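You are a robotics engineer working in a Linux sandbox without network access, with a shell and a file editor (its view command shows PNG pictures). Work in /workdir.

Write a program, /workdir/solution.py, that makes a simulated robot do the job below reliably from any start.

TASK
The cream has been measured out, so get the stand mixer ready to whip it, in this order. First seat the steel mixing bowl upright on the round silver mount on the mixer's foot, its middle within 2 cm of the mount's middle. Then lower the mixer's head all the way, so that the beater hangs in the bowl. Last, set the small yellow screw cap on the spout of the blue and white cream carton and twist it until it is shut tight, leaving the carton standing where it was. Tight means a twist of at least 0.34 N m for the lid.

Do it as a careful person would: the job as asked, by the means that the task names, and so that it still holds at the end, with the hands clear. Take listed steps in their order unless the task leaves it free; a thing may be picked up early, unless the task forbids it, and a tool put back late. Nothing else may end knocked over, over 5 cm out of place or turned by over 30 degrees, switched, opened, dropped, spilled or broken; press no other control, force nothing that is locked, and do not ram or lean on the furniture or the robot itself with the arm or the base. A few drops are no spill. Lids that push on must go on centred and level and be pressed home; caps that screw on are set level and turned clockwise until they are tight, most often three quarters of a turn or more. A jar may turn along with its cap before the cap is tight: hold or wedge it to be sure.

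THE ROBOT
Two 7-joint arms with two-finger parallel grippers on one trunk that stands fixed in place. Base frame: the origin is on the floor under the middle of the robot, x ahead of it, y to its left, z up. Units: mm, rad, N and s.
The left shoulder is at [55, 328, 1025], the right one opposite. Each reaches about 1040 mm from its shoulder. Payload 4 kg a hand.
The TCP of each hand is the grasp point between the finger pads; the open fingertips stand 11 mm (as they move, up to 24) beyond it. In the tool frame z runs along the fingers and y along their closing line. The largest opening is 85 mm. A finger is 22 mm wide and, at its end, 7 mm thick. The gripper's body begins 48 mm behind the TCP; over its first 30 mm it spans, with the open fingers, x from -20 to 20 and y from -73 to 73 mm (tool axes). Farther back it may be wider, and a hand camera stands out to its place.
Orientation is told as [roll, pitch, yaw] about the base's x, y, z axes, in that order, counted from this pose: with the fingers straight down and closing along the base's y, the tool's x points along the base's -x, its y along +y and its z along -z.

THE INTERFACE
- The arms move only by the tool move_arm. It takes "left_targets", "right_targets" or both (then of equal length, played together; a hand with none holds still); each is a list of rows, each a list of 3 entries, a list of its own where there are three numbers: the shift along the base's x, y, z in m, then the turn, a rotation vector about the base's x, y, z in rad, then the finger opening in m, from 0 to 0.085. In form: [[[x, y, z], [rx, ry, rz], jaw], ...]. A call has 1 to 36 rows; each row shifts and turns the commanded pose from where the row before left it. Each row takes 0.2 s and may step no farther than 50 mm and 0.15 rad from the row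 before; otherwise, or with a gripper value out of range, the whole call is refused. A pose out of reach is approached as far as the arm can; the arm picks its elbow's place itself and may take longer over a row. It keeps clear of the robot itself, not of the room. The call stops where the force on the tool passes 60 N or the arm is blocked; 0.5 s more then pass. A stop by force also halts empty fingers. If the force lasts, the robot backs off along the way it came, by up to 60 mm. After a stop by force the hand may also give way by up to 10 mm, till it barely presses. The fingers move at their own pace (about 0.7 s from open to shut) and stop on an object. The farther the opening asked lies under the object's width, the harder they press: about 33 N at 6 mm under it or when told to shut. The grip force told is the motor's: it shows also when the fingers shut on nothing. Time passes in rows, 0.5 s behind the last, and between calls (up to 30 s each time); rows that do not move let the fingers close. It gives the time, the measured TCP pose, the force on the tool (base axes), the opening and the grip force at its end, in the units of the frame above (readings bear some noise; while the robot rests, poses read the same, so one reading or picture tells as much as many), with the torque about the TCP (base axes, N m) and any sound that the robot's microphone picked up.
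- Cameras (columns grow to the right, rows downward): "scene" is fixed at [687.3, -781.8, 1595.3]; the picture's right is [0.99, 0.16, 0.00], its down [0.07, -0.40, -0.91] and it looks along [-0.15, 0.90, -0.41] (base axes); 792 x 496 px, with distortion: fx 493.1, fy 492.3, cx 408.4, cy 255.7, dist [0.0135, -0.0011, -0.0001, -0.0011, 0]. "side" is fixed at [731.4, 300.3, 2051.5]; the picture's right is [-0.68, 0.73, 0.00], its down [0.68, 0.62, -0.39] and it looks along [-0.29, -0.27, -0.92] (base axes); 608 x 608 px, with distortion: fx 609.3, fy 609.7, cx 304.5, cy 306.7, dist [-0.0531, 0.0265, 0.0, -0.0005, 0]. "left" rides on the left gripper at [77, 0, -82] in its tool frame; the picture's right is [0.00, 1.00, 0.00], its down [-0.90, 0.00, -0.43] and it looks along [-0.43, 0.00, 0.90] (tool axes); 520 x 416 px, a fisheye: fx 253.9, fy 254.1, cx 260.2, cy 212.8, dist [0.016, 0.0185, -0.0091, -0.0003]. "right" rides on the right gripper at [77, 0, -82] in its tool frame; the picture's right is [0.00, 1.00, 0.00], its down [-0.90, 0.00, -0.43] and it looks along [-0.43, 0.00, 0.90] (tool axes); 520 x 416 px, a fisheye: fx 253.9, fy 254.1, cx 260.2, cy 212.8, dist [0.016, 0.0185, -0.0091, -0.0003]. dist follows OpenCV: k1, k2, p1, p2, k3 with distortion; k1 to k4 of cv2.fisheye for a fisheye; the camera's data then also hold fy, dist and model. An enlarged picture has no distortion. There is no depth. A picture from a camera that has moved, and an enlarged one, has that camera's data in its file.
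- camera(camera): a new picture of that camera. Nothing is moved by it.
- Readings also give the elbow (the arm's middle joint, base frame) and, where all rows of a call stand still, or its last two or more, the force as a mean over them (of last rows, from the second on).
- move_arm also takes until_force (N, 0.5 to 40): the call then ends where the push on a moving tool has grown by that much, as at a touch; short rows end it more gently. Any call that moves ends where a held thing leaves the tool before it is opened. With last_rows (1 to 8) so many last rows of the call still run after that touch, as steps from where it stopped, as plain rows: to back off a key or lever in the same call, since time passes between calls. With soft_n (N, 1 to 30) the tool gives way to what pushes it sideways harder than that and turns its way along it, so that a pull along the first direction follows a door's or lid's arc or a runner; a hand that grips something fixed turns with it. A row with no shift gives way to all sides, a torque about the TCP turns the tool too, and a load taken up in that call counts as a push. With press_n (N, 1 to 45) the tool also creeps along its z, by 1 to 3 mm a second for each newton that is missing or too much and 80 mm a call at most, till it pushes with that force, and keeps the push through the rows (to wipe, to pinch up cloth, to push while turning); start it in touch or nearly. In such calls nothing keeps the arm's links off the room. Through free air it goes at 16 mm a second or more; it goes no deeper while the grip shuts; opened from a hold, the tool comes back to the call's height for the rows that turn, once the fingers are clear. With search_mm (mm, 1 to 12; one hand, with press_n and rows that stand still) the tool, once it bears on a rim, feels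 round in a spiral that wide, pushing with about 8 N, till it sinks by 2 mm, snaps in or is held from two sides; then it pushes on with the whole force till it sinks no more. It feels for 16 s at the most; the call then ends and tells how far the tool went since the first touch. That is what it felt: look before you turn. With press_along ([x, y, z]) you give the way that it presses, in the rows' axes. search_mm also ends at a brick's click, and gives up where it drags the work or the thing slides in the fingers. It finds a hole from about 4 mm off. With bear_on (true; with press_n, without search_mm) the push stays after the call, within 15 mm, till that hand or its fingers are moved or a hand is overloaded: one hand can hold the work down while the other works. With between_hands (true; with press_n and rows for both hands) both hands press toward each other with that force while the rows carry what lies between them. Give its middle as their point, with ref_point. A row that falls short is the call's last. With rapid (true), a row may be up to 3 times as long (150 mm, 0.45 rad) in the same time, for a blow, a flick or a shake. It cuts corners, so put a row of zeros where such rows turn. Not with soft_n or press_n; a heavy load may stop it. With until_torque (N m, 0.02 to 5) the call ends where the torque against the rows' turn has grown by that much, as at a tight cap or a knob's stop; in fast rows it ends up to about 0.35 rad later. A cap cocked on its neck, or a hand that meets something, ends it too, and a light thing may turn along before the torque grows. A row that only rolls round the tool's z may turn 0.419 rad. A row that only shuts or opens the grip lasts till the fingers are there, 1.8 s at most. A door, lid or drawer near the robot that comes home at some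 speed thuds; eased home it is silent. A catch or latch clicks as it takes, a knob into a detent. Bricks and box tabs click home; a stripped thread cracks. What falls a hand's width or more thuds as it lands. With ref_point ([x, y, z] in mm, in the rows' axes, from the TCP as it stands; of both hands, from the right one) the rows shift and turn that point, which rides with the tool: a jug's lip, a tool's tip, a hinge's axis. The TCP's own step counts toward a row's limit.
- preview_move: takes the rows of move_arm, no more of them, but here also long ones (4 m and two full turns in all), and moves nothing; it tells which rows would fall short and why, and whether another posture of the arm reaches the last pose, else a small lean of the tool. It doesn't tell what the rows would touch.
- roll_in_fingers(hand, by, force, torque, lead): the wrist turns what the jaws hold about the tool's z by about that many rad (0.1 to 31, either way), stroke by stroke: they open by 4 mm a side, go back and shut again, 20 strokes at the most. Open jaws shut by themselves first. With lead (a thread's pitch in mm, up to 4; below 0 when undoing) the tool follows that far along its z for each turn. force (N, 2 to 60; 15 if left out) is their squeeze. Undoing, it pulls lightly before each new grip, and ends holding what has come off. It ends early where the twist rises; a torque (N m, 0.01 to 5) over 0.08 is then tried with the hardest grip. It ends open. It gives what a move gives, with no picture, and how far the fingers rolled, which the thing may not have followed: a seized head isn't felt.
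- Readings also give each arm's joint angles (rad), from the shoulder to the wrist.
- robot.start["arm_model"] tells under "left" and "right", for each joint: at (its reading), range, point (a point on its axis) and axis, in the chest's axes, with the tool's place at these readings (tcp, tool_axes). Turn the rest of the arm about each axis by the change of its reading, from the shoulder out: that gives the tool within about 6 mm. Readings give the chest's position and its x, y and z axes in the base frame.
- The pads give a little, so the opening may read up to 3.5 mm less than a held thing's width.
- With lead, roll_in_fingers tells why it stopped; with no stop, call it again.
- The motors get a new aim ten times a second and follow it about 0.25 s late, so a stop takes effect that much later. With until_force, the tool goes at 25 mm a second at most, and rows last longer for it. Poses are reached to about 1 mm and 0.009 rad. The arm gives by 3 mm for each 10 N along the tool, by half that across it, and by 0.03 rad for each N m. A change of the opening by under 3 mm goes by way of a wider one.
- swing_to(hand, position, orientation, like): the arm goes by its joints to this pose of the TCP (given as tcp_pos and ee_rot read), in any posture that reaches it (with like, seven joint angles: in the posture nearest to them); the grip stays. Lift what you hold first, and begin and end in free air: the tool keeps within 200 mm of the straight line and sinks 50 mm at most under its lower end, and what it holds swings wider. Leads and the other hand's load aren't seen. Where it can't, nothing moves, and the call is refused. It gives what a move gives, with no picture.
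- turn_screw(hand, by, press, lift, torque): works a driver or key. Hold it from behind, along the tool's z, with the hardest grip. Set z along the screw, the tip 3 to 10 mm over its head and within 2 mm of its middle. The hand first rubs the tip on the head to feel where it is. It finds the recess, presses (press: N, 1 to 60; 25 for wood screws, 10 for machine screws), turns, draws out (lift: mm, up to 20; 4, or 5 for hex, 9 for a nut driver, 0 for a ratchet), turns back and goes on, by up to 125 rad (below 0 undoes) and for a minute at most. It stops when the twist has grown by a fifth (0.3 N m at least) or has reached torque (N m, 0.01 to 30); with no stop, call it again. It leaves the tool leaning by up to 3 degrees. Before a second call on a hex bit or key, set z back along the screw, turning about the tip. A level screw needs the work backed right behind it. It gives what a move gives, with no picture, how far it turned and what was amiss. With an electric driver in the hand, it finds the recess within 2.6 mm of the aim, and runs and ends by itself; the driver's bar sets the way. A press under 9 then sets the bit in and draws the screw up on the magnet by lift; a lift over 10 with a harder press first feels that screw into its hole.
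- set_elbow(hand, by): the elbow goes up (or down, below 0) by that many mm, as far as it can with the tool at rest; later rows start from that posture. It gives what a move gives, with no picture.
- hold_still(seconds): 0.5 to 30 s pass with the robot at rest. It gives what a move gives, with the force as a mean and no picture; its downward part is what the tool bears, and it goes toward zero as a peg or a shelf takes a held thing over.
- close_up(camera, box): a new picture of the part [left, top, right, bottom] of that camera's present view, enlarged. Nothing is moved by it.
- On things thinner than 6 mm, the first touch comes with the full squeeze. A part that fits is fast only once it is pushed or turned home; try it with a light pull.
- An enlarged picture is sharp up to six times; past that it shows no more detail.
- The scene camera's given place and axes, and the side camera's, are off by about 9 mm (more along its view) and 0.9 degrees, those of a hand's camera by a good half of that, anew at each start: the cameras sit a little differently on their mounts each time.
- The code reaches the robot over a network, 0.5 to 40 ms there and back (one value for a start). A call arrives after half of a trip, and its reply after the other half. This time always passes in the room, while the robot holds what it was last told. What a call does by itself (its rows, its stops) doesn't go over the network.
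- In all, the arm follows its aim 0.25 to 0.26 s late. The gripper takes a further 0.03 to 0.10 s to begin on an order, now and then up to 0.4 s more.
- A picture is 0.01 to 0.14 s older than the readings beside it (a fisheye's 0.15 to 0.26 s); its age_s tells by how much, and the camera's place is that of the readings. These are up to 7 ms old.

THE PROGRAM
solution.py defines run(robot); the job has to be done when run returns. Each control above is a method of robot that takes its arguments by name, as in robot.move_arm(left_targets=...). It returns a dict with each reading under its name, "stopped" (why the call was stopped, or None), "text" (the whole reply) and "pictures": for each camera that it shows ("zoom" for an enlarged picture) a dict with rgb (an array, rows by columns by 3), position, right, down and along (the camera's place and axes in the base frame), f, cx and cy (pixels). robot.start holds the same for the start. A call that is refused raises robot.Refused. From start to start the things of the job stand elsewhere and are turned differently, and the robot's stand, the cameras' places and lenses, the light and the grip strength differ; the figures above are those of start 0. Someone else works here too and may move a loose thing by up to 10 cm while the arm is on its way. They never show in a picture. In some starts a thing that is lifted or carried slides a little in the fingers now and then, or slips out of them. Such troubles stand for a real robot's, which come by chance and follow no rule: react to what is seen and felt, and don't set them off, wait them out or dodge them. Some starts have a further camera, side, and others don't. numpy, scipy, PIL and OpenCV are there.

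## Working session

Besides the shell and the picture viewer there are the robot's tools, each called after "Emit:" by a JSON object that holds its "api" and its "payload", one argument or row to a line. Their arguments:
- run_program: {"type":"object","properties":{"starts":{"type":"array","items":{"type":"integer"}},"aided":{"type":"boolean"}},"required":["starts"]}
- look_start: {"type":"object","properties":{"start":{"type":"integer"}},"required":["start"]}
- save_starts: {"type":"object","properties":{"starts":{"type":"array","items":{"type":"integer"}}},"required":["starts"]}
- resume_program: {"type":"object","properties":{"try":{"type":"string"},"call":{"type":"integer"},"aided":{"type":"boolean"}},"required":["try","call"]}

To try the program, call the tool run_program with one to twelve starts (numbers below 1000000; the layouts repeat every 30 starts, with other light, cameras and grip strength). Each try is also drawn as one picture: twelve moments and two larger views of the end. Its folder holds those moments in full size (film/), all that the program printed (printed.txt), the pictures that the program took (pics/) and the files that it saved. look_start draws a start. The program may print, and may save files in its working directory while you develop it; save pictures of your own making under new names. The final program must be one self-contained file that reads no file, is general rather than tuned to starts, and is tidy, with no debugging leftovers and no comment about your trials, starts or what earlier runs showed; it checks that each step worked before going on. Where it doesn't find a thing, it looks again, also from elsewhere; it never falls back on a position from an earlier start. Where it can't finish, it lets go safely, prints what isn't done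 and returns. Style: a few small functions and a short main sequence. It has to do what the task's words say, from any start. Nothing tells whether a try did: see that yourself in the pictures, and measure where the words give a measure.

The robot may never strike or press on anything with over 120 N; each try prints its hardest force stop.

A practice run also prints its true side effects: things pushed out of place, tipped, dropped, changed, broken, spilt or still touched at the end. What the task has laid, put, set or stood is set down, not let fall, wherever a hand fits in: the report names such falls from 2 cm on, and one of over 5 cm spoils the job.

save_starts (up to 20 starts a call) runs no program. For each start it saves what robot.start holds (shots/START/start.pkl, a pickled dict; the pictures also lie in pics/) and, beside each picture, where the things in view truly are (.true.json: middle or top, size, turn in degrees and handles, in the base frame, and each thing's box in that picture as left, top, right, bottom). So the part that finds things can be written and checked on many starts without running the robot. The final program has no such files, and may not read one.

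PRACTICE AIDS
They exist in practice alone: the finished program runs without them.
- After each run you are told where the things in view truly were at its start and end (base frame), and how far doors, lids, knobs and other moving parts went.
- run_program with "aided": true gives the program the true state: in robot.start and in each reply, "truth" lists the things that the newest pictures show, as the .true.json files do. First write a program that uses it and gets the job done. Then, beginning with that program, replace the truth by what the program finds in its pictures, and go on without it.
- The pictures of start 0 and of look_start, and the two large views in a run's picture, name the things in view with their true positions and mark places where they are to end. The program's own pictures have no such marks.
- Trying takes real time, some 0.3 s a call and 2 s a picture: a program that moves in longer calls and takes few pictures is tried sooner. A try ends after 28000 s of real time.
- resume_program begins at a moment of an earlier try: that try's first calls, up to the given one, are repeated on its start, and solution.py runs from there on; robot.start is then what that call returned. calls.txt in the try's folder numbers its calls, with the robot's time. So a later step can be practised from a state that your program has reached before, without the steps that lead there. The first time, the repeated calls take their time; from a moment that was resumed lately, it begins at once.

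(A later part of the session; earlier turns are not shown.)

```bash
cd /workdir && cat src/a_head.py src/b_arm.py
```

```text
"""Seat the mixer's bowl, lower its head, then screw the cap onto the cream carton.

Lengths are in mm and angles in rad. A thing's place is the middle of its underside.
"""
from itertools import combinations, product

import cv2
import numpy as np
from numpy import pi, radians
from numpy.linalg import norm
from scipy.optimize import least_squares
from scipy.sparse.csgraph import dijkstra
from scipy.spatial.distance import cdist
from scipy.spatial.transform import Rotation

UP, LEVEL = np.array([0.0, 0.0, 1.0]), np.array([1.0, 1.0, 0.0])

# The robot. HAND_PARTS lists capsules (end, end, radius) in the tool's frame.
UPPER_ARM, FOREARM, HAND = 420.8, 314.3, 309.5
JOINT_LOW = np.array([-2.0, -2.1, -3.0, 0.25, -3.0, -2.0, -3.0])
JOINT_HIGH = np.array([2.0, 2.1, 3.0, 2.5, 3.0, 2.0, 3.0])
FINGERS_DOWN = np.diag([-1.0, 1.0, -1.0])
FINGER_TIP, PAD_HALF = 23.0, 11.0
HAND_PARTS = [((0, -22, -68), (0, 22, -68), 20), ((0, 0, -120), (0, 0, -200), 42),
              ((0, 0, -225), (0, 0, -310), 44), ((-42, 0, -88), (-42, 0, -103), 17),
              ((40, 0, -115), (82, 0, -93), 19), ((60, -30, -148), (60, 30, -148), 22)]
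CAMERA_PLACE = np.array([77, 0, -82])
CAMERA_AXES = np.array([[0, 1, 0], [-0.9, 0, -0.43], [-0.43, 0, 0.9]]).T
FISHEYE_SIZE, FISHEYE_FOCUS = np.array([520, 416]), 254

# Lookouts: the wrist's distance and bearing from the shoulder, the hand's heading and its tilt.
INWARD, ASIDE, ACROSS = (150, -1.05, -0.2, 0.75), (150, 1.05, 0.2, 0.65), (150, 0.5, -0.8, 0.85)
LOOKOUTS = [INWARD, ASIDE, ACROSS, (150, 1.2, 0.9, 0.6), (350, 0, -0.6, 0.55),
            (350, -0.5, 0.3, 0.55), (350, 0.6, -0.3, 0.55)]

# The things. The mixer's frame lies on the worktop under the mount, with x to the mixer's front.
MOUNT_RADIUS, MOUNT_HEIGHT = 54.0, 41.0
HINGE, HEAD_BAR, HEAD_RAISED = np.array([-203.0, 0, 232]), np.array([302.0, 0, 56]), radians(50)
BOWL_RADIUS, BOWL_HEIGHT = 99.0, 150.0
CARTON_HALF, CARTON_TOP, SPOUT_TOP = 28.5, 122.0, 133.0
CAP_RADIUS, CAP_HEIGHT, CAP_SEATED = 13.5, 11.0, 128.5
TIGHT = 0.34


class Failed(Exception):
    """A step cannot be finished."""


# ---------------------------------------------------------------- geometry

def euler(order, *angles):
    """Rotation matrices from angles that may be arrays."""
    angles = np.stack(np.broadcast_arrays(*angles), -1)
    matrices = Rotation.from_euler(order, angles.reshape(-1, len(order))).as_matrix()
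    return matrices.reshape(*angles.shape[:-1], 3, 3)


def aim(heading, tilt):
    """Tool axes: fingers raised by tilt from straight down toward heading, camera on top."""
    return euler("ZYZ", heading, pi - tilt, pi)


def toward(heading):
    return np.stack([np.cos(heading), np.sin(heading), np.zeros_like(heading)], -1)


def bearing(vector):
    return np.arctan2(vector[..., 1], vector[..., 0])


def wrap(angle):
    return (angle + pi) % (2 * pi) - pi


def choices(*values):
    """Every combination of the values, as one array for each."""
    return np.array(list(product(*values)), float).T


def solid(origin, axes, low, high, corner=0):
    """A box whose upright edges are rounded by corner."""
    low, high = np.array(low, float), np.array(high, float)
    return origin + axes @ (low + high) / 2, axes, (high - low) / 2, corner


def distance(points, solids):
    """Signed distance from points to the nearest solid."""
    nearest = np.inf
    for centre, axes, half, corner in solids:
        out = abs((points - centre) @ axes) - half
        flat = out[..., :2] + corner
        flat = norm(flat.clip(0), axis=-1) + flat.max(-1).clip(None, 0) - corner
        outside = np.hypot(flat.clip(0), out[..., 2].clip(0))
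        nearest = np.minimum(nearest, outside + np.maximum(flat, out[..., 2]).clip(None, 0))
    return nearest


def shortest_way(nodes, clear):
    """The nodes that lead from the first one to the second along clear lines."""
    costs = cdist(nodes, nodes)**1.5 + 0.6
    for _ in range(400):
        onward, way = dijkstra(costs, indices=1, return_predecessors=True)[1], [0]
        while onward[way[-1]] >= 0:
            way.append(onward[way[-1]])
        blocked = [(a, b) for a, b in zip(way, way[1:])
                   if not clear(np.linspace(nodes[a], nodes[b], 14)).all()]
        if not blocked and len(way) > 1:
            return nodes[way[1:]]
        for a, b in blocked:
            costs[a, b] = costs[b, a] = np.inf
    raise Failed("an arm has no clear way")


# ---------------------------------------------------------------- the arms

class Arm:
    """One arm: its readings, a model of the room it takes up, and its moves."""

    def __init__(self, robot, name):
        self.robot, self.name, self.other = robot, name, None
        self.side = 1 if name == "left" else -1
        self.signs = np.array([-self.side, 1, self.side, 1, self.side, 1, self.side])
        base, shoulder = robot.start["arm_model"][name]["point"][:2]
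        self.shoulder = np.add([*base[:2], shoulder[2]], robot.start["chest position"])
        self.jaw, self.camera_error = 85, np.zeros(6)
        self.read(robot.start)

    def read(self, reply):
        self.pos, turn, joints, self.force, self.torque, self.opening = (
            np.array(reply[f"{self.name}_{key}"]) for key in
            ("tcp_pos", "ee_rot", "joint angles", "wrist_force", "ft_torque", "opening"))
        self.rot, self.joints = euler("xyz", *turn) @ FINGERS_DOWN, joints * self.signs
        return reply["stopped"]

    def posture(self, pos, rot):
        """Elbow-up joint angles for tool poses."""
        wrist = pos - HAND * rot[..., 2] - self.shoulder
        span = norm(wrist, axis=-1)
        bend = (span**2 - UPPER_ARM**2 - FOREARM**2) / (2 * UPPER_ARM * FOREARM)
        elbow = np.arccos(np.clip(bend, -1, 1))
        lean = np.arccos(wrist[..., 2] / span) - np.arcsin(FOREARM * np.sin(elbow) / span)
        m = euler("YZ", -lean - elbow, -bearing(wrist)) @ rot
        a, c = bearing(m[..., 2]), -bearing(m[..., 2, :])
        b, flip = np.arccos(np.clip(m[..., 2, 2], -1, 1)), abs(a) + abs(c) > pi
        return np.stack([bearing(wrist), lean, 0 * lean, elbow,
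                         wrap(a + pi * flip), np.where(flip, -b, b), wrap(c + pi * flip)], -1)

    def chain(self, joints):
        """Elbow, wrist, tool place and tool axes at joint angles."""
        q = np.moveaxis(joints, -1, 0)
        upper = euler("ZYZ", *q[:3])
        fore = upper @ euler("Y", q[3])
        rot = fore @ euler("ZYZ", q[4], q[5], q[6] + pi)
        elbow = self.shoulder + UPPER_ARM * upper[..., 2]
        wrist = elbow + FOREARM * fore[..., 2]
        return elbow, wrist, wrist + HAND * rot[..., 2], rot

    def balls(self, joints, jaw):
        """Centres and radii of balls that cover the hand and the arm."""
        parts, half, tip = list(HAND_PARTS), jaw / 2, 17 - 13 * (jaw / 85)**2.7
        for x, y in product((-1, 1), repeat=2):
            parts += [((5 * x, y * (half + 5), tip), (5 * x, y * (half + 7), -12), 7),
                      ((12 * x, y * (half + 8), -15), (12 * x, y * 13, -72), 8),
                      ((6 * x, y * (half + 24), -21), (6 * x, y * (54 + half / 4), -65), 9)]
        first, last, radii = (np.array(column, float) for column in zip(*parts))
        elbow, wrist, pos, rot = self.chain(joints)
        hand = np.linspace(first, last, 4).reshape(-1, 3) @ np.swapaxes(rot, -1, -2)
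        links = [np.linspace(elbow, end, 8, axis=-2) for end in (wrist, self.shoulder)]
        return (np.concatenate([hand + pos[..., None, :], *links], -2),
                np.r_[np.tile(radii, 4), np.full(16, 50)])

    def gap(self, joints, jaw, other_balls):
        """Distance from this arm to the other one's balls."""
        centres, radii = self.balls(joints, jaw)
        gaps = [((cdist(c, other_balls[0]) - other_balls[1]).min(1) - radii).min()
                for c in centres.reshape(-1, len(radii), 3)]
        return np.reshape(gaps, joints.shape[:-1])

    def clearance(self, joints, jaw, solids):
        centres, radii = self.balls(joints, jaw)
        return (distance(centres, solids) - radii).min(-1)

    def ease(self, pos, rot, jaw, solids):
        """How much room tool poses leave to the solids and to the ends of the joints, in mm."""
        joints = self.posture(pos, rot)
        spare = 80 * np.minimum(joints - JOINT_LOW, JOINT_HIGH - joints).min(-1)
        return np.minimum(spare, self.clearance(joints, jaw, solids))

    def follow(self, poses, jaw=None, step=10, rest=2, **options):
        """Move through poses in straight rows; returns why the arm was stopped, if it was."""
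        self.jaw = self.jaw if jaw is None else jaw
        rows, poses = [], [(self.pos, self.rot), *poses]
        for (from_pos, from_rot), (pos, rot) in zip(poses, poses[1:]):
            shift, turn = pos - from_pos, Rotation.from_matrix(rot @ from_rot.T).as_rotvec()
            count = int(max(norm(shift), 150 * norm(turn)) / step) + 1
            rows += count * [[list(shift / count / 1000), list(turn / count), self.jaw / 1000]]
        rows += rest * [[[0, 0, 0], [0, 0, 0], self.jaw / 1000]]
        for first in range(0, len(rows), 36):
            targets = {f"{self.name}_targets": rows[first:first + 36]}
            stopped = self.read(self.robot.move_arm(**targets, **options))
            if stopped:
                return stopped
        return None

    def move(self, pos, rot=None, **options):
        return self.follow([(pos, self.rot if rot is None else rot)], **options)

    def glide(self, pos, rot=None):
        """Move straight to a place, where nothing should be in the way."""
        if norm(pos - self.pos) > 1 and self.move(pos, rot, until_force=6):
            raise Failed(f"something is in the {self.name} hand's way")

    def touch_down(self, depth, force=4):
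        """Lower the tool till it meets something; tells whether it did."""
        return bool(self.move(self.pos - depth * UP, step=2, until_force=force))

    def grip(self, jaw):
        self.follow([], jaw, rest=3)

    def load(self, count=3):
        """Mean force and torque on the resting tool."""
        samples = []
        for _ in range(count):
            self.read(self.robot.hold_still(seconds=0.5))
            samples.append((self.force, self.torque))
        return np.mean(samples, 0)

    def route(self, goal, solids):
        """Postures that lead to the goal past the solids and the other arm."""
        other, ends = self.other.balls(self.other.joints, self.other.opening), np.array([self.joints, goal])

        def room(joints):
            return np.minimum(self.clearance(joints, self.opening, solids),
                              self.gap(joints, self.opening, other))

        def clear(joints):
            return room(joints) > (end_rooms - 5 + 40 * cdist(joints, ends)).min(1).clip(None, 30)

        end_rooms = room(ends)
        scatter = np.random.default_rng(0).normal(size=(600, 7)) * [4, 3, 1, 3, 4, 3, 3] / 10
        nodes = np.r_[ends, np.clip(np.linspace(*ends, 600) + scatter, JOINT_LOW, JOINT_HIGH)]
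        return shortest_way(nodes[clear(nodes)], clear)

    def swing(self, joints):
        pos, rot = self.chain(joints)[2:]
        turn = Rotation.from_matrix(rot @ FINGERS_DOWN).as_euler("xyz")
        if self.read(self.robot.swing_to(hand=self.name, position=list(pos), orientation=list(turn),
                                         like=list(joints * self.signs))):
            raise Failed(f"the {self.name} arm was stopped on its way")

    def way_out(self, pos, rot, solids):
        """A place in free air to which the tool has a clear straight way from a pose."""
        if self.clearance(self.posture(pos, rot), self.opening, solids) > 40:
            return pos
        ways = aim(*choices(radians(range(0, 360, 30)), radians(range(90, 181, 30))))[..., 2]
        eases = [self.ease(pos + far * ways, rot, self.opening, solids) for far in (15, 30, 60)]
        return pos + 60 * ways[np.argmax(least(*eases) + np.mean(eases, 0))]

    def travel(self, pos, rot, solids):
        """Go to a pose through free air, in swings short enough to stay on the checked route."""
        self.glide(self.way_out(self.pos, self.rot, solids))
        for goal in self.route(self.posture(self.way_out(pos, rot, solids), rot), solids):
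            count = int(abs(goal - self.joints).max() / 0.8) + 1
            for joints in np.linspace(self.joints, goal, count + 1)[1:]:
                self.swing(joints)
        self.glide(pos, rot)

    def lookout(self, reach, direction, heading, tilt):
        """A pose high above the shoulder from which the hand camera overlooks the worktop."""
        rot = aim(self.side * heading, tilt)
        return self.shoulder + reach * toward(self.side * direction) + 600 * UP + HAND * rot[:, 2], rot
```

```bash
cd /workdir && cat src/c_see.py src/d_world.py
```

```text
# ---------------------------------------------------------------- seeing

class View:
    """An enlarged picture from a hand camera."""

    def __init__(self, arm, picture):
        self.arm, self.rgb, self.pos = arm, picture["rgb"], picture["position"]
        self.axes = np.column_stack([picture[key] for key in ("right", "down", "along")])
        self.lens = np.array([[picture["f"], 0, picture["cx"]], [0, picture["f"], picture["cy"]], UP])

    def pose(self):
        """The camera's place and axes, corrected for the way it sits on its mount."""
        shift, turn = np.split(self.arm.camera_error, 2)
        return self.pos + self.axes @ shift, self.axes @ euler("xyz", *turn / 500)

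    def homography(self, origin, scale=1.0):
        """Maps a level grid with that origin and cell size to pixels."""
        pos, axes = self.pose()
        return self.lens @ axes.T @ np.column_stack([*scale * np.eye(3)[:2], origin - pos])

    def ground(self, pixels, height):
        return cv2.perspectiveTransform(pixels[None], np.linalg.inv(self.homography(height * UP)))[0]


def shared_spots(views):
    """For pairs of views from different places, the pixels that show the same spot."""
    sift, matcher = cv2.SIFT_create(1200, contrastThreshold=0.02), cv2.BFMatcher()
    spots = [(view, *sift.detectAndCompute(view.rgb, None)) for view in views]
    for (a, a_spots, a_codes), (b, b_spots, b_codes) in combinations(spots, 2):
        if norm(a.pos - b.pos) > 50 and min(len(a_spots), len(b_spots)) > 10:
            pixels = [(a_spots[m.queryIdx].pt, b_spots[m.trainIdx].pt)
                      for m, rival in matcher.knnMatch(a_codes, b_codes, 2)
                      if m.distance < 0.7 * rival.distance]
            if len(pixels) > 10:
                yield a, b, *np.swapaxes(pixels, 0, 1)


def calibrate(arms, views):
    """Fit the cameras' mounting errors so that the worktop's pattern agrees; returns its height."""
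    def misfit(height):
        return np.concatenate([a.ground(p, height) - b.ground(q, height) for a, b, p, q in pairs])

    def residuals(values):
        arms[0].camera_error, arms[1].camera_error = values[1:7], values[7:]
        return np.r_[misfit(values[0])[fitting].ravel(), values[1:] / 4]

    pairs = list(shared_spots(views))
    height = max(range(600, 1100, 10), key=lambda z: np.sum(norm(misfit(z), axis=1) < 20))
    values = np.r_[height, np.zeros(12)]
    for tolerance in (40, 8, 2):
        fitting = norm(misfit(values[0]), axis=1) < tolerance
        values = least_squares(residuals, values, loss="cauchy", f_scale=tolerance / 4).x
    return values[0]


def brightness(logs):
    return logs.mean(-1)


def blueness(logs):
    return (logs[..., 2] - logs[..., 0]).clip(0.3, 1)


def yellowness(logs):
    return (logs[..., 1] - logs[..., 2]).clip(0.45, 1.2)


def smoothness(logs):
    grain = abs(logs - cv2.GaussianBlur(logs, None, 2)).mean(-1)
    return -cv2.GaussianBlur(grain.clip(0, 0.06), None, 2) * 20


def ring(radius):
    """A circle as complex points. Outlines run anticlockwise round the side with more of a tone."""
    return radius * np.exp(2j * pi * np.linspace(0, 1, 360))


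def line(*corners):
    return np.linspace(corners[:-1], corners[1:], 120, axis=1).ravel()


# A thing is known by outlines, each with its height and the tone that shows it.
OUTLINES = {
    "bowl": [(BOWL_HEIGHT, brightness, ring(BOWL_RADIUS + 1.5))],
    "handle": [(136, brightness, line(104 - 7j, 138 - 7j, 138 + 7j, 104 + 7j))],
    "mixer": [(MOUNT_HEIGHT, brightness, ring(MOUNT_RADIUS))],
    "foot": [(25, smoothness, line(-230 - 120j, 105 - 120j, 105 + 120j, -230 + 120j))],
    "carton": [(CARTON_TOP, blueness, CARTON_HALF * line(1 + 1j, -1 + 1j, -1 - 1j, 1 - 1j, 1 + 1j)),
               (CARTON_TOP + 1.5, blueness, ring(16)[::-1])],
    "cap": [(CAP_HEIGHT - 1, yellowness, ring(13)), (1, yellowness, ring(13))]}
LEAST_SCORE = {"bowl": 0.42, "mixer": 0.6, "carton": 0.38, "cap": 0.4}


def edge_map(views, tone, origin, cell, count):
    """Where, and which way, the tone rises on a level grid, from views taken at one place."""
    total, seen = np.zeros((count, count, 2), np.float32), 1e-6
    for view in views:
        image = tone(np.log(view.rgb + np.float32(20)))
        image = cv2.GaussianBlur(image, None, 0.6 * cell * view.lens[0, 0] / (view.pos - origin)[2])
        grid = cv2.warpPerspective(image, view.homography(origin, cell), (count, count),
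                                   flags=cv2.INTER_LINEAR | cv2.WARP_INVERSE_MAP, borderValue=np.nan)
        rise = np.dstack([cv2.Sobel(grid, -1, 1, 0), cv2.Sobel(grid, -1, 0, 1)])
        rise /= np.hypot(norm(rise, axis=2, keepdims=True), 0.6)
        total, seen = total + np.nan_to_num(rise), seen + np.isfinite(rise)
    return cv2.GaussianBlur(np.float32(total / seen), None, 0.9 / cell)


def stencil(outline, half):
    """Inward normals of an outline on a grid, with a total length of one."""
    grid = np.zeros((2 * half + 1, 2 * half + 1), np.complex64)
    cells = np.round((outline[1:] + outline[:-1]) / 2) + half * (1 + 1j)
    np.add.at(grid, (cells.imag.astype(int), cells.real.astype(int)), 1j * np.diff(outline))
    return np.dstack([grid.real, grid.imag]) / abs(grid).sum()


def match(name, shots, centre, reach, yaws, cell):
    """Score, place and yaw of a thing's best fit, as high as centre and within reach of it."""
    cells, scores = int(reach / cell), 0
    for height, tone, outline in OUTLINES[name]:
        half = int(abs(outline).max() / cell) + 2
        origin = centre + height * UP - (cells + half) * cell * LEVEL
        stencils = [stencil(outline * np.exp(1j * yaw) / cell, half) for yaw in yaws]
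        maps = [edge_map(views, tone, origin, cell, 2 * (cells + half) + 1) for views in shots]
        scores += np.array([[cv2.matchTemplate(m, s, cv2.TM_CCORR) for s in stencils] for m in maps])
    turn, row, column = np.unravel_index((scores.clip(0)**2).sum(0).argmax(), scores.shape[1:])
    place = centre + cell * np.array([column - cells, row - cells, 0])
    return scores[:, turn, row, column].max() / len(OUTLINES[name]), place, yaws[turn]


def photograph(arm, boxes):
    """A shot: views of parts of the hand camera's picture, taken once the arm has come to rest."""
    arm.load(1)
    replies = (arm.robot.close_up(camera=arm.name, box=list(map(int, box))) for box in boxes)
    return [View(arm, reply["pictures"]["zoom"]) for reply in replies]


def overview(arm):
    return photograph(arm, [(20, 80, 180, 290), (175, 60, 345, 250), (340, 80, 500, 290)])


def zoom(arm, target, radius):
    """A shot of a ball in the room; it is empty if the hand camera faces away from that."""
    x, y, z = ((target - arm.pos) @ arm.rot - CAMERA_PLACE) @ CAMERA_AXES
    side = np.hypot(x, y)
    pixel = FISHEYE_SIZE / 2 + FISHEYE_FOCUS * np.arctan2(side, z) * np.array([x, y]) / side
    if np.any(abs(pixel / FISHEYE_SIZE - 0.5) > 0.46):
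        return []
    half = np.clip(FISHEYE_FOCUS * radius / np.hypot(side, z), 40, 125)
    pixel = np.clip(pixel, half + 15, FISHEYE_SIZE - half - 15)
    return photograph(arm, [(*pixel - half, *pixel + half)])


class Kitchen:
    """What is known of the worktop and of the things on it."""

    def __init__(self, robot):
        self.arms = left, right = Arm(robot, "left"), Arm(robot, "right")
        left.other, right.other = right, left
        self.worktop = self.mixer = self.bowl = self.carton = self.cap = self.unseen = None
        self.yaws, self.head_angle = {}, HEAD_RAISED

    def head_frame(self, angle):
        return self.mixer + euler("Z", self.yaws["mixer"]) @ HINGE, euler("ZY", self.yaws["mixer"], -angle)

    def fence_off(self):
        """Take the worktop behind and beyond the bowl, where the job has no business, as occupied."""
        axes = euler("Z", bearing(self.mixer))
        axes[:, 1] *= np.sign(self.bowl @ axes[:, 1])
        depth, aside, _ = self.bowl @ axes
        self.unseen = solid(self.worktop * UP, axes, (depth + 60, max(aside + 40, 190), 0),
                            (depth + 700, aside + 700, 320))

    def solids(self, *without):
        """Everything that the arms keep clear of, but for the named parts."""
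        parts = {"worktop": solid(self.worktop * UP, np.eye(3), (-2e3, -2e3, -2e3), (2e3, 2e3, 0)),
                 "unseen": self.unseen}
        if self.mixer is not None:
            body, head = (self.mixer, euler("Z", self.yaws["mixer"])), self.head_frame(self.head_angle)
            parts.update(foot=solid(*body, (-240, -122, 0), (107, 122, 40), 30),
                         column=solid(*body, (-235, -48, 0), (-115, 48, 232), 15),
                         head=solid(*head, (-48, -63, 0), (275, 63, 116), 10),
                         dial=solid(*head, (20, 60, 26), (80, 90, 86)),
                         hub=solid(*head, (162, -43, -24), (248, 43, 0), 43),
                         beater=solid(head[0], head[1] @ euler("Y", pi / 2),
                                      (65, -59, 200), (180, 59, 210), 35),
                         bar=solid(*head, (275, -39, 51), (308, 39, 61), 10))
        if self.bowl is not None:
            body = self.bowl, euler("Z", self.yaws["bowl"])
            parts.update(bowl=solid(*body, (-100, -100, 20), (100, 100, BOWL_HEIGHT), 100),
                         handle=solid(*body, (90, -7, 55), (138, 7, 140)))
        if self.carton is not None:
            parts.update(carton=solid(self.carton, euler("Z", self.yaws["carton"]),
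                                      (-29, -29, 0), (29, 29, CARTON_TOP), 3),
                         spout=solid(self.carton, np.eye(3), (-14, -14, 0), (14, 14, 138), 14))
        return [part for name, part in parts.items() if part and name not in without]

    def note(self, name, shots, centres, reach):
        """Take a thing's place from the shots; tells whether they show it."""
        turns = radians(range(-40, 50, 10)) if name == "carton" else np.zeros(1)
        score, place, yaw = max((match(name, shots, centre, reach, turns, 2) for centre in centres),
                                key=lambda found: found[0])
        if score < LEAST_SCORE[name]:
            return False
        if name in ("carton", "cap"):
            _, place, self.yaws[name] = match(name, shots, place, 5, yaw + turns / 6, 0.4)
        elif reach > 100:
            part, cell = ("handle", 2) if name == "bowl" else ("foot", 4)
            self.yaws[name] = match(part, shots, place, 4, radians(range(-180, 180)), cell)[2]
        setattr(self, name, place)
        return True

    def glance(self, name, reach=12):
        """Measure a thing afresh with the hands where they are; tells whether it is still there."""
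        place, (height, _, outline) = getattr(self, name), OUTLINES[name][0]
        target, size = place + height * UP, 1.4 * abs(outline).max() + reach
        return any(self.note(name, [zoom(arm, target, size)], [place], reach)
                   for arm in sorted(self.arms, key=lambda arm: norm(arm.pos - target)))

    def confirm(self, name, reach=12):
        if not self.glance(name, reach):
            raise Failed(f"the {name} is not where it was expected")

    def search(self, names, shots=()):
        """Look for things all over the worktop, from one lookout after the other."""
        shots, lookouts = list(shots), list(product(LOOKOUTS, self.arms))[len(shots):]
        while names:
            if len(shots) >= 4:
                middle = np.array([500, 0, self.worktop])
                levels = {"bowl": [middle, middle + MOUNT_HEIGHT * UP]}
                names = [n for n in names if not self.note(n, shots, levels.get(n, [middle]), 800)]
            if names and not lookouts:
                raise Failed(f"the {names[0]} is nowhere to be seen")
            if names:
                lookout, arm = lookouts.pop(0)
                known = lookout[0] < 200 or "mixer" not in names
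                if known and arm.ease(*arm.lookout(*lookout), arm.jaw, self.solids()) > 15:
                    self.park(arm, lookout)
                    shots.append(overview(arm))

    def find(self, *names):
        self.search([name for name in names if not self.glance(name)])

    def park(self, arm, lookout=ASIDE):
        pos, rot = arm.lookout(*lookout)
        if norm(pos - arm.pos) > 10:
            arm.travel(pos, rot, self.solids())
```

```bash
cd /workdir && cat src/e_plan.py src/f_steps.py
```

```text
def best(what, ease, cost, enough=20):
    """Index of the cheapest choice among those with the most room, up to enough of it."""
    index = np.argmax(np.minimum(ease, enough) - cost - 50 * (ease < 0))
    if ease[index] < -4:
        raise Failed(f"there is no room to {what}")
    return index


def least(*eases):
    return np.min(np.broadcast_arrays(*eases), 0)


# ---------------------------------------------------------------- the bowl

RIM_DEPTH, RIM_JAW, CARRY_HEIGHT = 16, 30, MOUNT_HEIGHT + 30


def rim_grasp(bowl, heading, tilt, side):
    """Tool pose that pinches the bowl's wall, with the bowl to the hand's left (1) or right (-1)."""
    pos = bowl + BOWL_RADIUS * toward(heading - side * pi / 2) + (BOWL_HEIGHT - RIM_DEPTH) * UP
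    return pos, aim(heading, tilt)


def plan_bowl_release(kitchen, arm):
    """The hand's heading, tilt and side with which it best fits under the raised head."""
    heading, tilt, side = choices(radians(range(-180, 180, 6)), radians([25, 32, 39, 46]), (1, -1))
    pos, rot = rim_grasp(kitchen.mixer + MOUNT_HEIGHT * UP, heading, tilt, side)
    solids = kitchen.solids("bowl", "handle")
    ease = least(*(arm.ease(pos + lift * UP, rot, RIM_JAW, solids) for lift in (0, 45)))
    i = best("seat the bowl", ease, 20 * tilt + norm(pos - kitchen.bowl, axis=1) / 25)
    return heading[i], tilt[i], side[i]


def bowl_outline(place, yaw):
    """Points round the bowl's wall and at the end of its handle."""
    ring = BOWL_RADIUS * toward(radians(range(0, 360, 15)))
    points = np.r_[ring, [[138, 0, 0]]] + 60 * UP
    return place[..., None, :] + points @ euler("Z", -yaw)


def plan_bowl_pick(kitchen, arm, last_heading, tilt, side):
    """The hand's heading for taking up the bowl, and a place to carry the bowl by."""
    inward, aside = kitchen.unseen[1].T[:2]
    turn, across, back = choices(radians(range(-120, 121, 10)), (20, 70, 120, 180), (5, 50))
    first, last = kitchen.bowl * [1, 1, 0] + kitchen.mixer * UP, kitchen.mixer
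    detour = -np.outer(across, aside) - np.outer(back, inward)
    via = first + detour * min(1, norm(last - first) / 250)**2
    heading, solids = last_heading - turn, kitchen.solids("bowl", "handle")
    pos, rot = rim_grasp(kitchen.bowl, heading, tilt, side)
    eases = [arm.ease(pos + lift * UP, rot, RIM_JAW, solids) + 10 for lift in (0, CARRY_HEIGHT)]
    eases.append(100 * (abs(wrap(heading - side * pi / 2 - kitchen.yaws["bowl"])) - 0.5))
    tall = kitchen.solids("bowl", "handle", "foot", "worktop")
    for part in np.linspace(0, 1, 9):
        place = via + part * (last - via)
        pose = rim_grasp(place + CARRY_HEIGHT * UP, heading + part * turn, tilt, side)
        outline = bowl_outline(place, kitchen.yaws["bowl"] + part * turn)
        early = bowl_outline(first + part * (via - first), kitchen.yaws["bowl"])
        eases += [arm.ease(*pose, 5, solids), distance(outline, tall).min(-1) + 5,
                  distance(early, [s for s in tall if s is not kitchen.unseen]).min(-1) + 5]
    crowding = sum((150 - norm((outline[:, -1] - thing)[:, :2], axis=1)).clip(0)
                   for thing in (kitchen.carton, kitchen.cap))
    i = best("carry the bowl", least(*eases), 4 * abs(turn) + crowding / 12 + (across + back) / 80)
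    return heading[i], via[i]


# ---------------------------------------------------------------- the head

BAR_JAW = 38


def bar_grasp(kitchen, angle, swerve, lag, roll):
    """Tool pose with a finger above and one below the handle bar of the head, raised by angle.

    The hand points at the head's face when swerve is 0 and along the bar when it is a quarter
    turn; lag is the part of the head's turn that the hand doesn't share.
    """
    hinge, axes = kitchen.head_frame(angle)
    rot = euler("ZYZ", kitchen.yaws["mixer"], -angle * (1 - lag), swerve) @ euler("YZ", -pi / 2, roll)
    bar = hinge + axes @ HEAD_BAR + np.multiply.outer(24 * np.sin(swerve)**3, axes[:, 1])
    return bar - 4 * rot[..., 2], rot


def plan_head(kitchen):
    """The arm and the grasp with which to lead the head all the way down."""
    index, *grasp = choices((0, 1), radians(range(-90, 91, 10)), (0, 0.3, 0.6), (-pi / 2, pi / 2))
    swerve, lag, _ = grasp
    raised, eases = kitchen.head_angle, [np.where(lag * abs(swerve) < 0.35, 50, -50)]
    for kitchen.head_angle in np.linspace(0, raised, 6):
        pos, rot = bar_grasp(kitchen, kitchen.head_angle, *grasp)
        back = 55 * rot[..., 2] * (kitchen.head_angle in (0, raised))
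        for place in (pos, pos - back):
            solids = kitchen.solids("bar", "head")
            eases.append(np.choose(index.astype(int),
                                   [arm.ease(place, rot, BAR_JAW, solids) for arm in kitchen.arms]))
    slant = abs(wrap(bearing(rot[..., 2]) - bearing(kitchen.mixer)))
    i = best("lower the head", least(*eases), 5 * lag + 8 * slant, enough=30)
    return kitchen.arms[int(index[i])], [value[i] for value in grasp]


# ---------------------------------------------------------------- the cap

CAP_JAW, HOVER = 38, 45


def cap_grasp(cap, heading, tilt):
    """Tool pose whose lowest fingertip corners lie just above the underside of a level cap."""
    rot, ahead = aim(heading, tilt), np.minimum(PAD_HALF, 1.8 / np.tan(tilt + 1e-3))
    corner = cap + 1.5 * UP - np.expand_dims(ahead, -1) * toward(heading)
    return corner - rot @ [-PAD_HALF, 0, FINGER_TIP], rot


def carton_grasp(kitchen, heading, tilt, height):
    return kitchen.carton + np.multiply.outer(height, UP), aim(heading, tilt)


HEADINGS, TILTS = radians(range(-180, 180, 10)), radians(range(0, 51, 5))


def cap_room(kitchen, arm, cap, *without):
    """Room for the hand on and above a cap by tilt and heading, as a function of the other arm."""
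    pos, rot = cap_grasp(cap, *np.meshgrid(HEADINGS, TILTS))
    solids, joints = kitchen.solids("worktop", *without), arm.posture(pos, rot)
    ease = least(arm.ease(pos, rot, CAP_JAW, solids), arm.ease(pos + HOVER * UP, rot, CAP_JAW, solids) + 8)

    def beside(balls):
        room, usable = ease.copy(), ease > -4
        room[usable] = np.minimum(ease[usable], arm.gap(joints[usable], CAP_JAW, balls) - 8)
        return room

    return beside


def carton_holds(kitchen, arm):
    """The better ways to hold the carton from the side, each with its room and its cost."""
    holds = choices(radians(range(-180, 180, 6)), radians([82, 70, 58]), (40, 60))
    pos, rot = carton_grasp(kitchen, *holds)
    solids = kitchen.solids("carton", "spout")
    askew = abs(wrap(4 * (holds[0] - kitchen.yaws["carton"]))) / 4
    apart = norm(pos - HAND * rot[..., 2] - arm.other.shoulder, axis=1)
    ease = least(*(arm.ease(pos - back * rot[..., 2], rot, 85, solids) for back in (0, 65)),
                 100 * (0.53 - askew), apart - 210)
    cost = 20 * askew**2 + (400 - apart).clip(0) / 20
    return [(holds[:, i], ease[i], cost[i])
            for i in np.argsort(cost - ease.clip(None, 15))[:30] if ease[i] > -4]


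def plan_twist(pick, twist):
    """Room, cost, tilt, first heading and stroke, from the room at the loose cap and the spout."""
    steps = np.arange(4, 13)[:, None, None]
    room = np.minimum.accumulate([np.roll(twist, step, 1) for step in range(13)])[4:].clip(None, 18)
    pick = pick.max(1, keepdims=True).clip(None, 12)
    cost = 12 * abs(TILTS[:, None] - 0.15) + 50 / steps + abs(HEADINGS - 0.1 * steps) - room - pick
    k, row, column = index = np.unravel_index(cost.argmin(), cost.shape)
    return min(room[index], pick[row, 0]), cost[index], TILTS[row], HEADINGS[column], radians(10 * k + 40)


def plan_cap(kitchen):
    """The twisting arm, its heading at the loose cap, its twist, and the other arm's hold."""
    plans = []
    for arm in kitchen.arms:
        at_cap = cap_room(kitchen, arm, kitchen.cap)
        at_spout = cap_room(kitchen, arm, kitchen.carton + CAP_SEATED * UP, "carton", "spout")
        for hold, hold_room, hold_cost in carton_holds(kitchen, arm.other):
            holder = arm.other.balls(arm.other.posture(*carton_grasp(kitchen, *hold)), 68)
            pick = at_cap(holder)
            room, cost, *twist = plan_twist(pick, at_spout(holder))
            merit = pick[TILTS == twist[0]][0].clip(None, 20) - 2 * abs(wrap(HEADINGS - twist[1]))
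            plans.append((min(room, hold_room), cost + hold_cost - min(hold_room, 15),
                          arm, HEADINGS[merit.argmax()], twist, hold))
    if not plans:
        raise Failed("there is no room to hold the carton")
    rooms, costs = np.array([plan[:2] for plan in plans]).T
    return plans[best("screw on the cap", rooms, costs, enough=0)][2:]


# ---------------------------------------------------------------- the steps

def survey(kitchen):
    """Look over the worktop with both hands, fit their cameras and find the things."""
    views, shots = [], []
    for arm in kitchen.arms:
        views += photograph(arm, [(40, 150, 260, 330), (260, 150, 480, 330)])
        arm.move(arm.pos + [-90, 0, 60], jaw=5, step=25, rest=0)
    for lookout, arm in product(LOOKOUTS[:3], kitchen.arms):
        arm.swing(arm.posture(*arm.lookout(*lookout)))
        shots.append(overview(arm))
    kitchen.worktop = calibrate(kitchen.arms, sum(shots, views))
    kitchen.search(["mixer", "bowl", "carton", "cap"], shots)
    kitchen.fence_off()


def take_bowl(kitchen, arm, *grasp):
    """Pinch the bowl's rim and lift it."""
    pos, rot = rim_grasp(kitchen.bowl, *grasp)
    above = (kitchen.worktop + 90 - kitchen.bowl[2]) * UP
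    arm.grip(RIM_JAW)
    arm.travel(pos + above, rot, kitchen.solids())
    kitchen.confirm("bowl")
    pos, rot = rim_grasp(kitchen.bowl, *grasp)
    arm.glide(pos + 45 * UP, rot)
    empty = arm.load()[0][2]
    arm.glide(pos, rot)
    arm.grip(0)
    arm.move(pos + 25 * UP, step=5)
    if arm.load()[0][2] > empty - 4:
        raise Failed("the bowl did not come up with the hand")


def set_bowl_down(arm, place, *grasp):
    """The bowl hangs askew from its rim: feel by how much, land its low edge, then roll it level."""
    pos, rot = rim_grasp(place, *grasp)
    arm.touch_down(arm.pos[2] - pos[2] + 3)
    sag, inward = arm.pos[2] - pos[2], (place - pos) * LEVEL / BOWL_RADIUS
    landing = pos + sag * (UP + 0.9 * inward)
    arm.follow([(arm.pos + 5 * UP, rot), (landing + 5 * UP, rot)], step=4)
    arm.follow([(landing, rot), (pos, rot)], step=2, until_force=16)


def carry_bowl(kitchen, arm, heading, via, last_heading, *hold):
    """Bring the bowl over the mount and set it down; if it meets something, set it back."""
    first = kitchen.bowl * LEVEL + kitchen.worktop * UP
    stops = [(first, heading), *zip(np.linspace(via, kitchen.mixer, 8), np.linspace(heading, last_heading, 8))]
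    poses = [rim_grasp(place + CARRY_HEIGHT * UP, turned, *hold) for place, turned in stops]
    if not arm.follow(poses, until_force=8):
        return set_bowl_down(arm, kitchen.mixer + MOUNT_HEIGHT * UP, last_heading, *hold)
    if arm.opening > 1.5:
        reached = np.argmin([norm(pos - arm.pos) for pos, _ in poses])
        arm.follow(poses[:max(reached, 1)][::-1])
        set_bowl_down(arm, kitchen.bowl, heading, *hold)
    raise Failed("the bowl did not get to the mount")


def seat_bowl(kitchen):
    kitchen.find("mixer", "bowl", "carton")
    arm = min(kitchen.arms, key=lambda arm: norm(arm.shoulder - kitchen.bowl))
    kitchen.park(arm.other, ACROSS)
    last_heading, *hold = plan_bowl_release(kitchen, arm)
    heading, via = plan_bowl_pick(kitchen, arm, last_heading, *hold)
    take_bowl(kitchen, arm, heading, *hold)
    carry_bowl(kitchen, arm, heading, via, last_heading, *hold)
    arm.grip(RIM_JAW)
    arm.glide(arm.pos + 45 * UP)
    kitchen.bowl = kitchen.mixer + MOUNT_HEIGHT * UP
    kitchen.yaws["bowl"] += last_heading - heading
    kitchen.park(arm, ACROSS)
    kitchen.confirm("bowl", 40)
    offset = norm((kitchen.bowl - kitchen.mixer) * LEVEL)
    if offset > 12:
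        raise Failed(f"the bowl stands {offset:.0f} mm off the mount's middle")
    print(f"The bowl is seated, {offset:.0f} mm from the mount's middle.")


def lower_head(kitchen):
    arm, grasp = plan_head(kitchen)
    kitchen.park(arm.other)
    poses = [bar_grasp(kitchen, angle, *grasp) for angle in np.linspace(kitchen.head_angle, 0.02, 12)]
    pos, rot = poses[0]
    arm.grip(BAR_JAW)
    arm.travel(pos - 55 * rot[:, 2], rot, kitchen.solids())
    arm.glide(pos - 6 * rot[:, 2], rot)
    arm.grip(14)
    if arm.follow(poses, until_force=20):
        raise Failed("the head meets something on its way down")
    shut = arm.touch_down(30, force=12) and arm.pos[2] < poses[-1][0][2]
    arm.move(arm.pos + 3 * UP, jaw=BAR_JAW)
    arm.move(arm.pos - 55 * arm.rot[:, 2])
    if not shut:
        raise Failed("the head did not come down with the hand")
    kitchen.head_angle = 0
    kitchen.park(arm)
    print("The head is down.")


def hold_carton(kitchen, arm, hold, hover):
    """Grip the carton low on its sides, while the other hand watches from above."""
    pos, rot = carton_grasp(kitchen, *hold)
    kitchen.park(arm.other)
    arm.grip(85)
    arm.travel(pos - 65 * rot[:, 2], rot, kitchen.solids())
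    arm.other.grip(CAP_JAW)
    kitchen.confirm("carton")
    arm.other.travel(*hover, kitchen.solids())
    kitchen.confirm("carton")
    pos, rot = carton_grasp(kitchen, *hold)
    arm.glide(pos - 60 * rot[:, 2], rot)
    arm.glide(pos, rot)
    kitchen.confirm("carton")
    arm.grip(0)
    if arm.opening < 2 * CARTON_HALF - 10:
        raise Failed("the carton is not in the hand")


def take_cap(kitchen, arm, heading, tilt):
    """Pinch the cap and lift it; returns its place in the tool's frame."""
    arm.travel(*cap_grasp(kitchen.cap + HOVER * UP, heading, tilt), kitchen.solids("worktop"))
    kitchen.confirm("cap")
    arm.glide(*cap_grasp(kitchen.cap + 16 * UP, heading, tilt))
    kitchen.confirm("cap")
    pos, rot = cap_grasp(kitchen.cap, heading, tilt)
    arm.move(pos + 13 * UP, rot)
    if not arm.touch_down(22) or arm.pos[2] > pos[2] + 4:
        raise Failed("the fingers did not get down round the cap")
    arm.move(pos * LEVEL + (arm.pos[2] + 3) * UP, rot)
    arm.grip(0)
    held = (kitchen.cap - arm.pos) @ arm.rot
    arm.move(pos + HOVER * UP, rot, step=5)
    if abs(arm.opening - 2 * CAP_RADIUS) > 4:
        raise Failed("the cap did not come up with the hand")
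    return held


def cap_pose(cap, held, heading, tilt):
    rot = aim(heading, tilt)
    return cap - rot @ held, rot


def set_cap(kitchen, arm, held, heading, tilt):
    """Set the cap level on the spout; returns its place there and in the tool's frame."""
    kitchen.cap = arm.pos + arm.rot @ held
    kitchen.confirm("cap")
    kitchen.confirm("carton")
    held = (kitchen.cap - arm.pos) @ arm.rot
    for _ in range(2):
        arm.move(*cap_pose(kitchen.carton + (SPOUT_TOP + 6) * UP, held, heading, tilt))
    arm.touch_down(16, force=3)
    if (arm.pos + arm.rot @ held - kitchen.carton)[2] > CAP_SEATED + 2:
        arm.follow([], rest=5, press_n=6, press_along=[0, 0, -1], search_mm=4)
    cap = arm.pos + arm.rot @ held
    if abs((cap - kitchen.carton)[2] - CAP_SEATED) > 2.5:
        raise Failed("the cap did not go onto the spout")
    return cap, held


def tighten_cap(arm, cap, held, tilt, heading, stroke):
    """Turn the cap clockwise, stroke by stroke, till it is tight; returns the last twist."""
    pressing, turned = dict(press_n=5, press_along=[0, 0, -1]), 0
    free = arm.load()[1][2]
    while turned < 4 * pi:
        poses = [cap_pose(cap, held, heading - angle, tilt) for angle in np.linspace(0, stroke, 8)[1:]]
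        stopped = arm.follow(poses, until_torque=0.2, **pressing)
        angle = wrap(heading - bearing(arm.rot[:, 0]))
        twist = arm.load()[1][2] - free
        while 0.1 < twist < TIGHT + 0.12 and angle < stroke + 0.1:
            angle += 0.05
            arm.move(*cap_pose(arm.pos + arm.rot @ held, held, heading - angle, tilt))
            twist = arm.load()[1][2] - free
        turned += angle
        if twist > TIGHT + 0.08:
            return twist, turned
        cap = arm.pos + arm.rot @ held
        arm.grip(CAP_JAW)
        arm.follow([cap_pose(cap, held, heading - back, tilt) for back in np.linspace(angle, 0, 8)], step=20)
        arm.move(*cap_pose(cap, held, heading, tilt))
        arm.grip(0)
        turned += 0.02
    raise Failed("the cap does not get tight")


def cap_carton(kitchen):
    kitchen.find("carton", "cap")
    arm, pick_heading, twist, hold = plan_cap(kitchen)
    tilt, heading, _ = twist
    hover = cap_grasp(kitchen.carton + (CAP_SEATED + HOVER) * UP - 35 * toward(heading), heading, tilt)
    hold_carton(kitchen, arm.other, hold, hover)
    held = take_cap(kitchen, arm, pick_heading, tilt)
    arm.travel(*hover, kitchen.solids("worktop"))
    cap, held = set_cap(kitchen, arm, held, heading, tilt)
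    torque, turned = tighten_cap(arm, cap, held, *twist)
    arm.grip(CAP_JAW)
    arm.move(arm.pos + HOVER * UP)
    kitchen.park(arm)
    arm.other.grip(85)
    arm.other.move(arm.other.pos - 65 * arm.other.rot[:, 2])
    print(f"The cap is tight: {torque:.2f} N m after {np.degrees(turned):.0f} degrees.")


def let_go(kitchen):
    """Open both hands and take them out of the way."""
    for arm in sorted(kitchen.arms, key=lambda arm: -arm.pos[2]):
        if arm.jaw < arm.opening - 1:
            arm.grip(min(arm.opening + 20, 85))
        kitchen.park(arm)


def attempt(step, kitchen, troubles, tries=4):
    for _ in range(tries):
        try:
            step(kitchen)
            return True
        except troubles as trouble:
            print(f"Trouble: {trouble}")
            let_go(kitchen)
    return False


def run(robot):
    kitchen = Kitchen(robot)
    for step in (survey, seat_bowl, lower_head, cap_carton):
        if not attempt(step, kitchen, (Failed, robot.Refused)):
            return
    let_go(kitchen)
```

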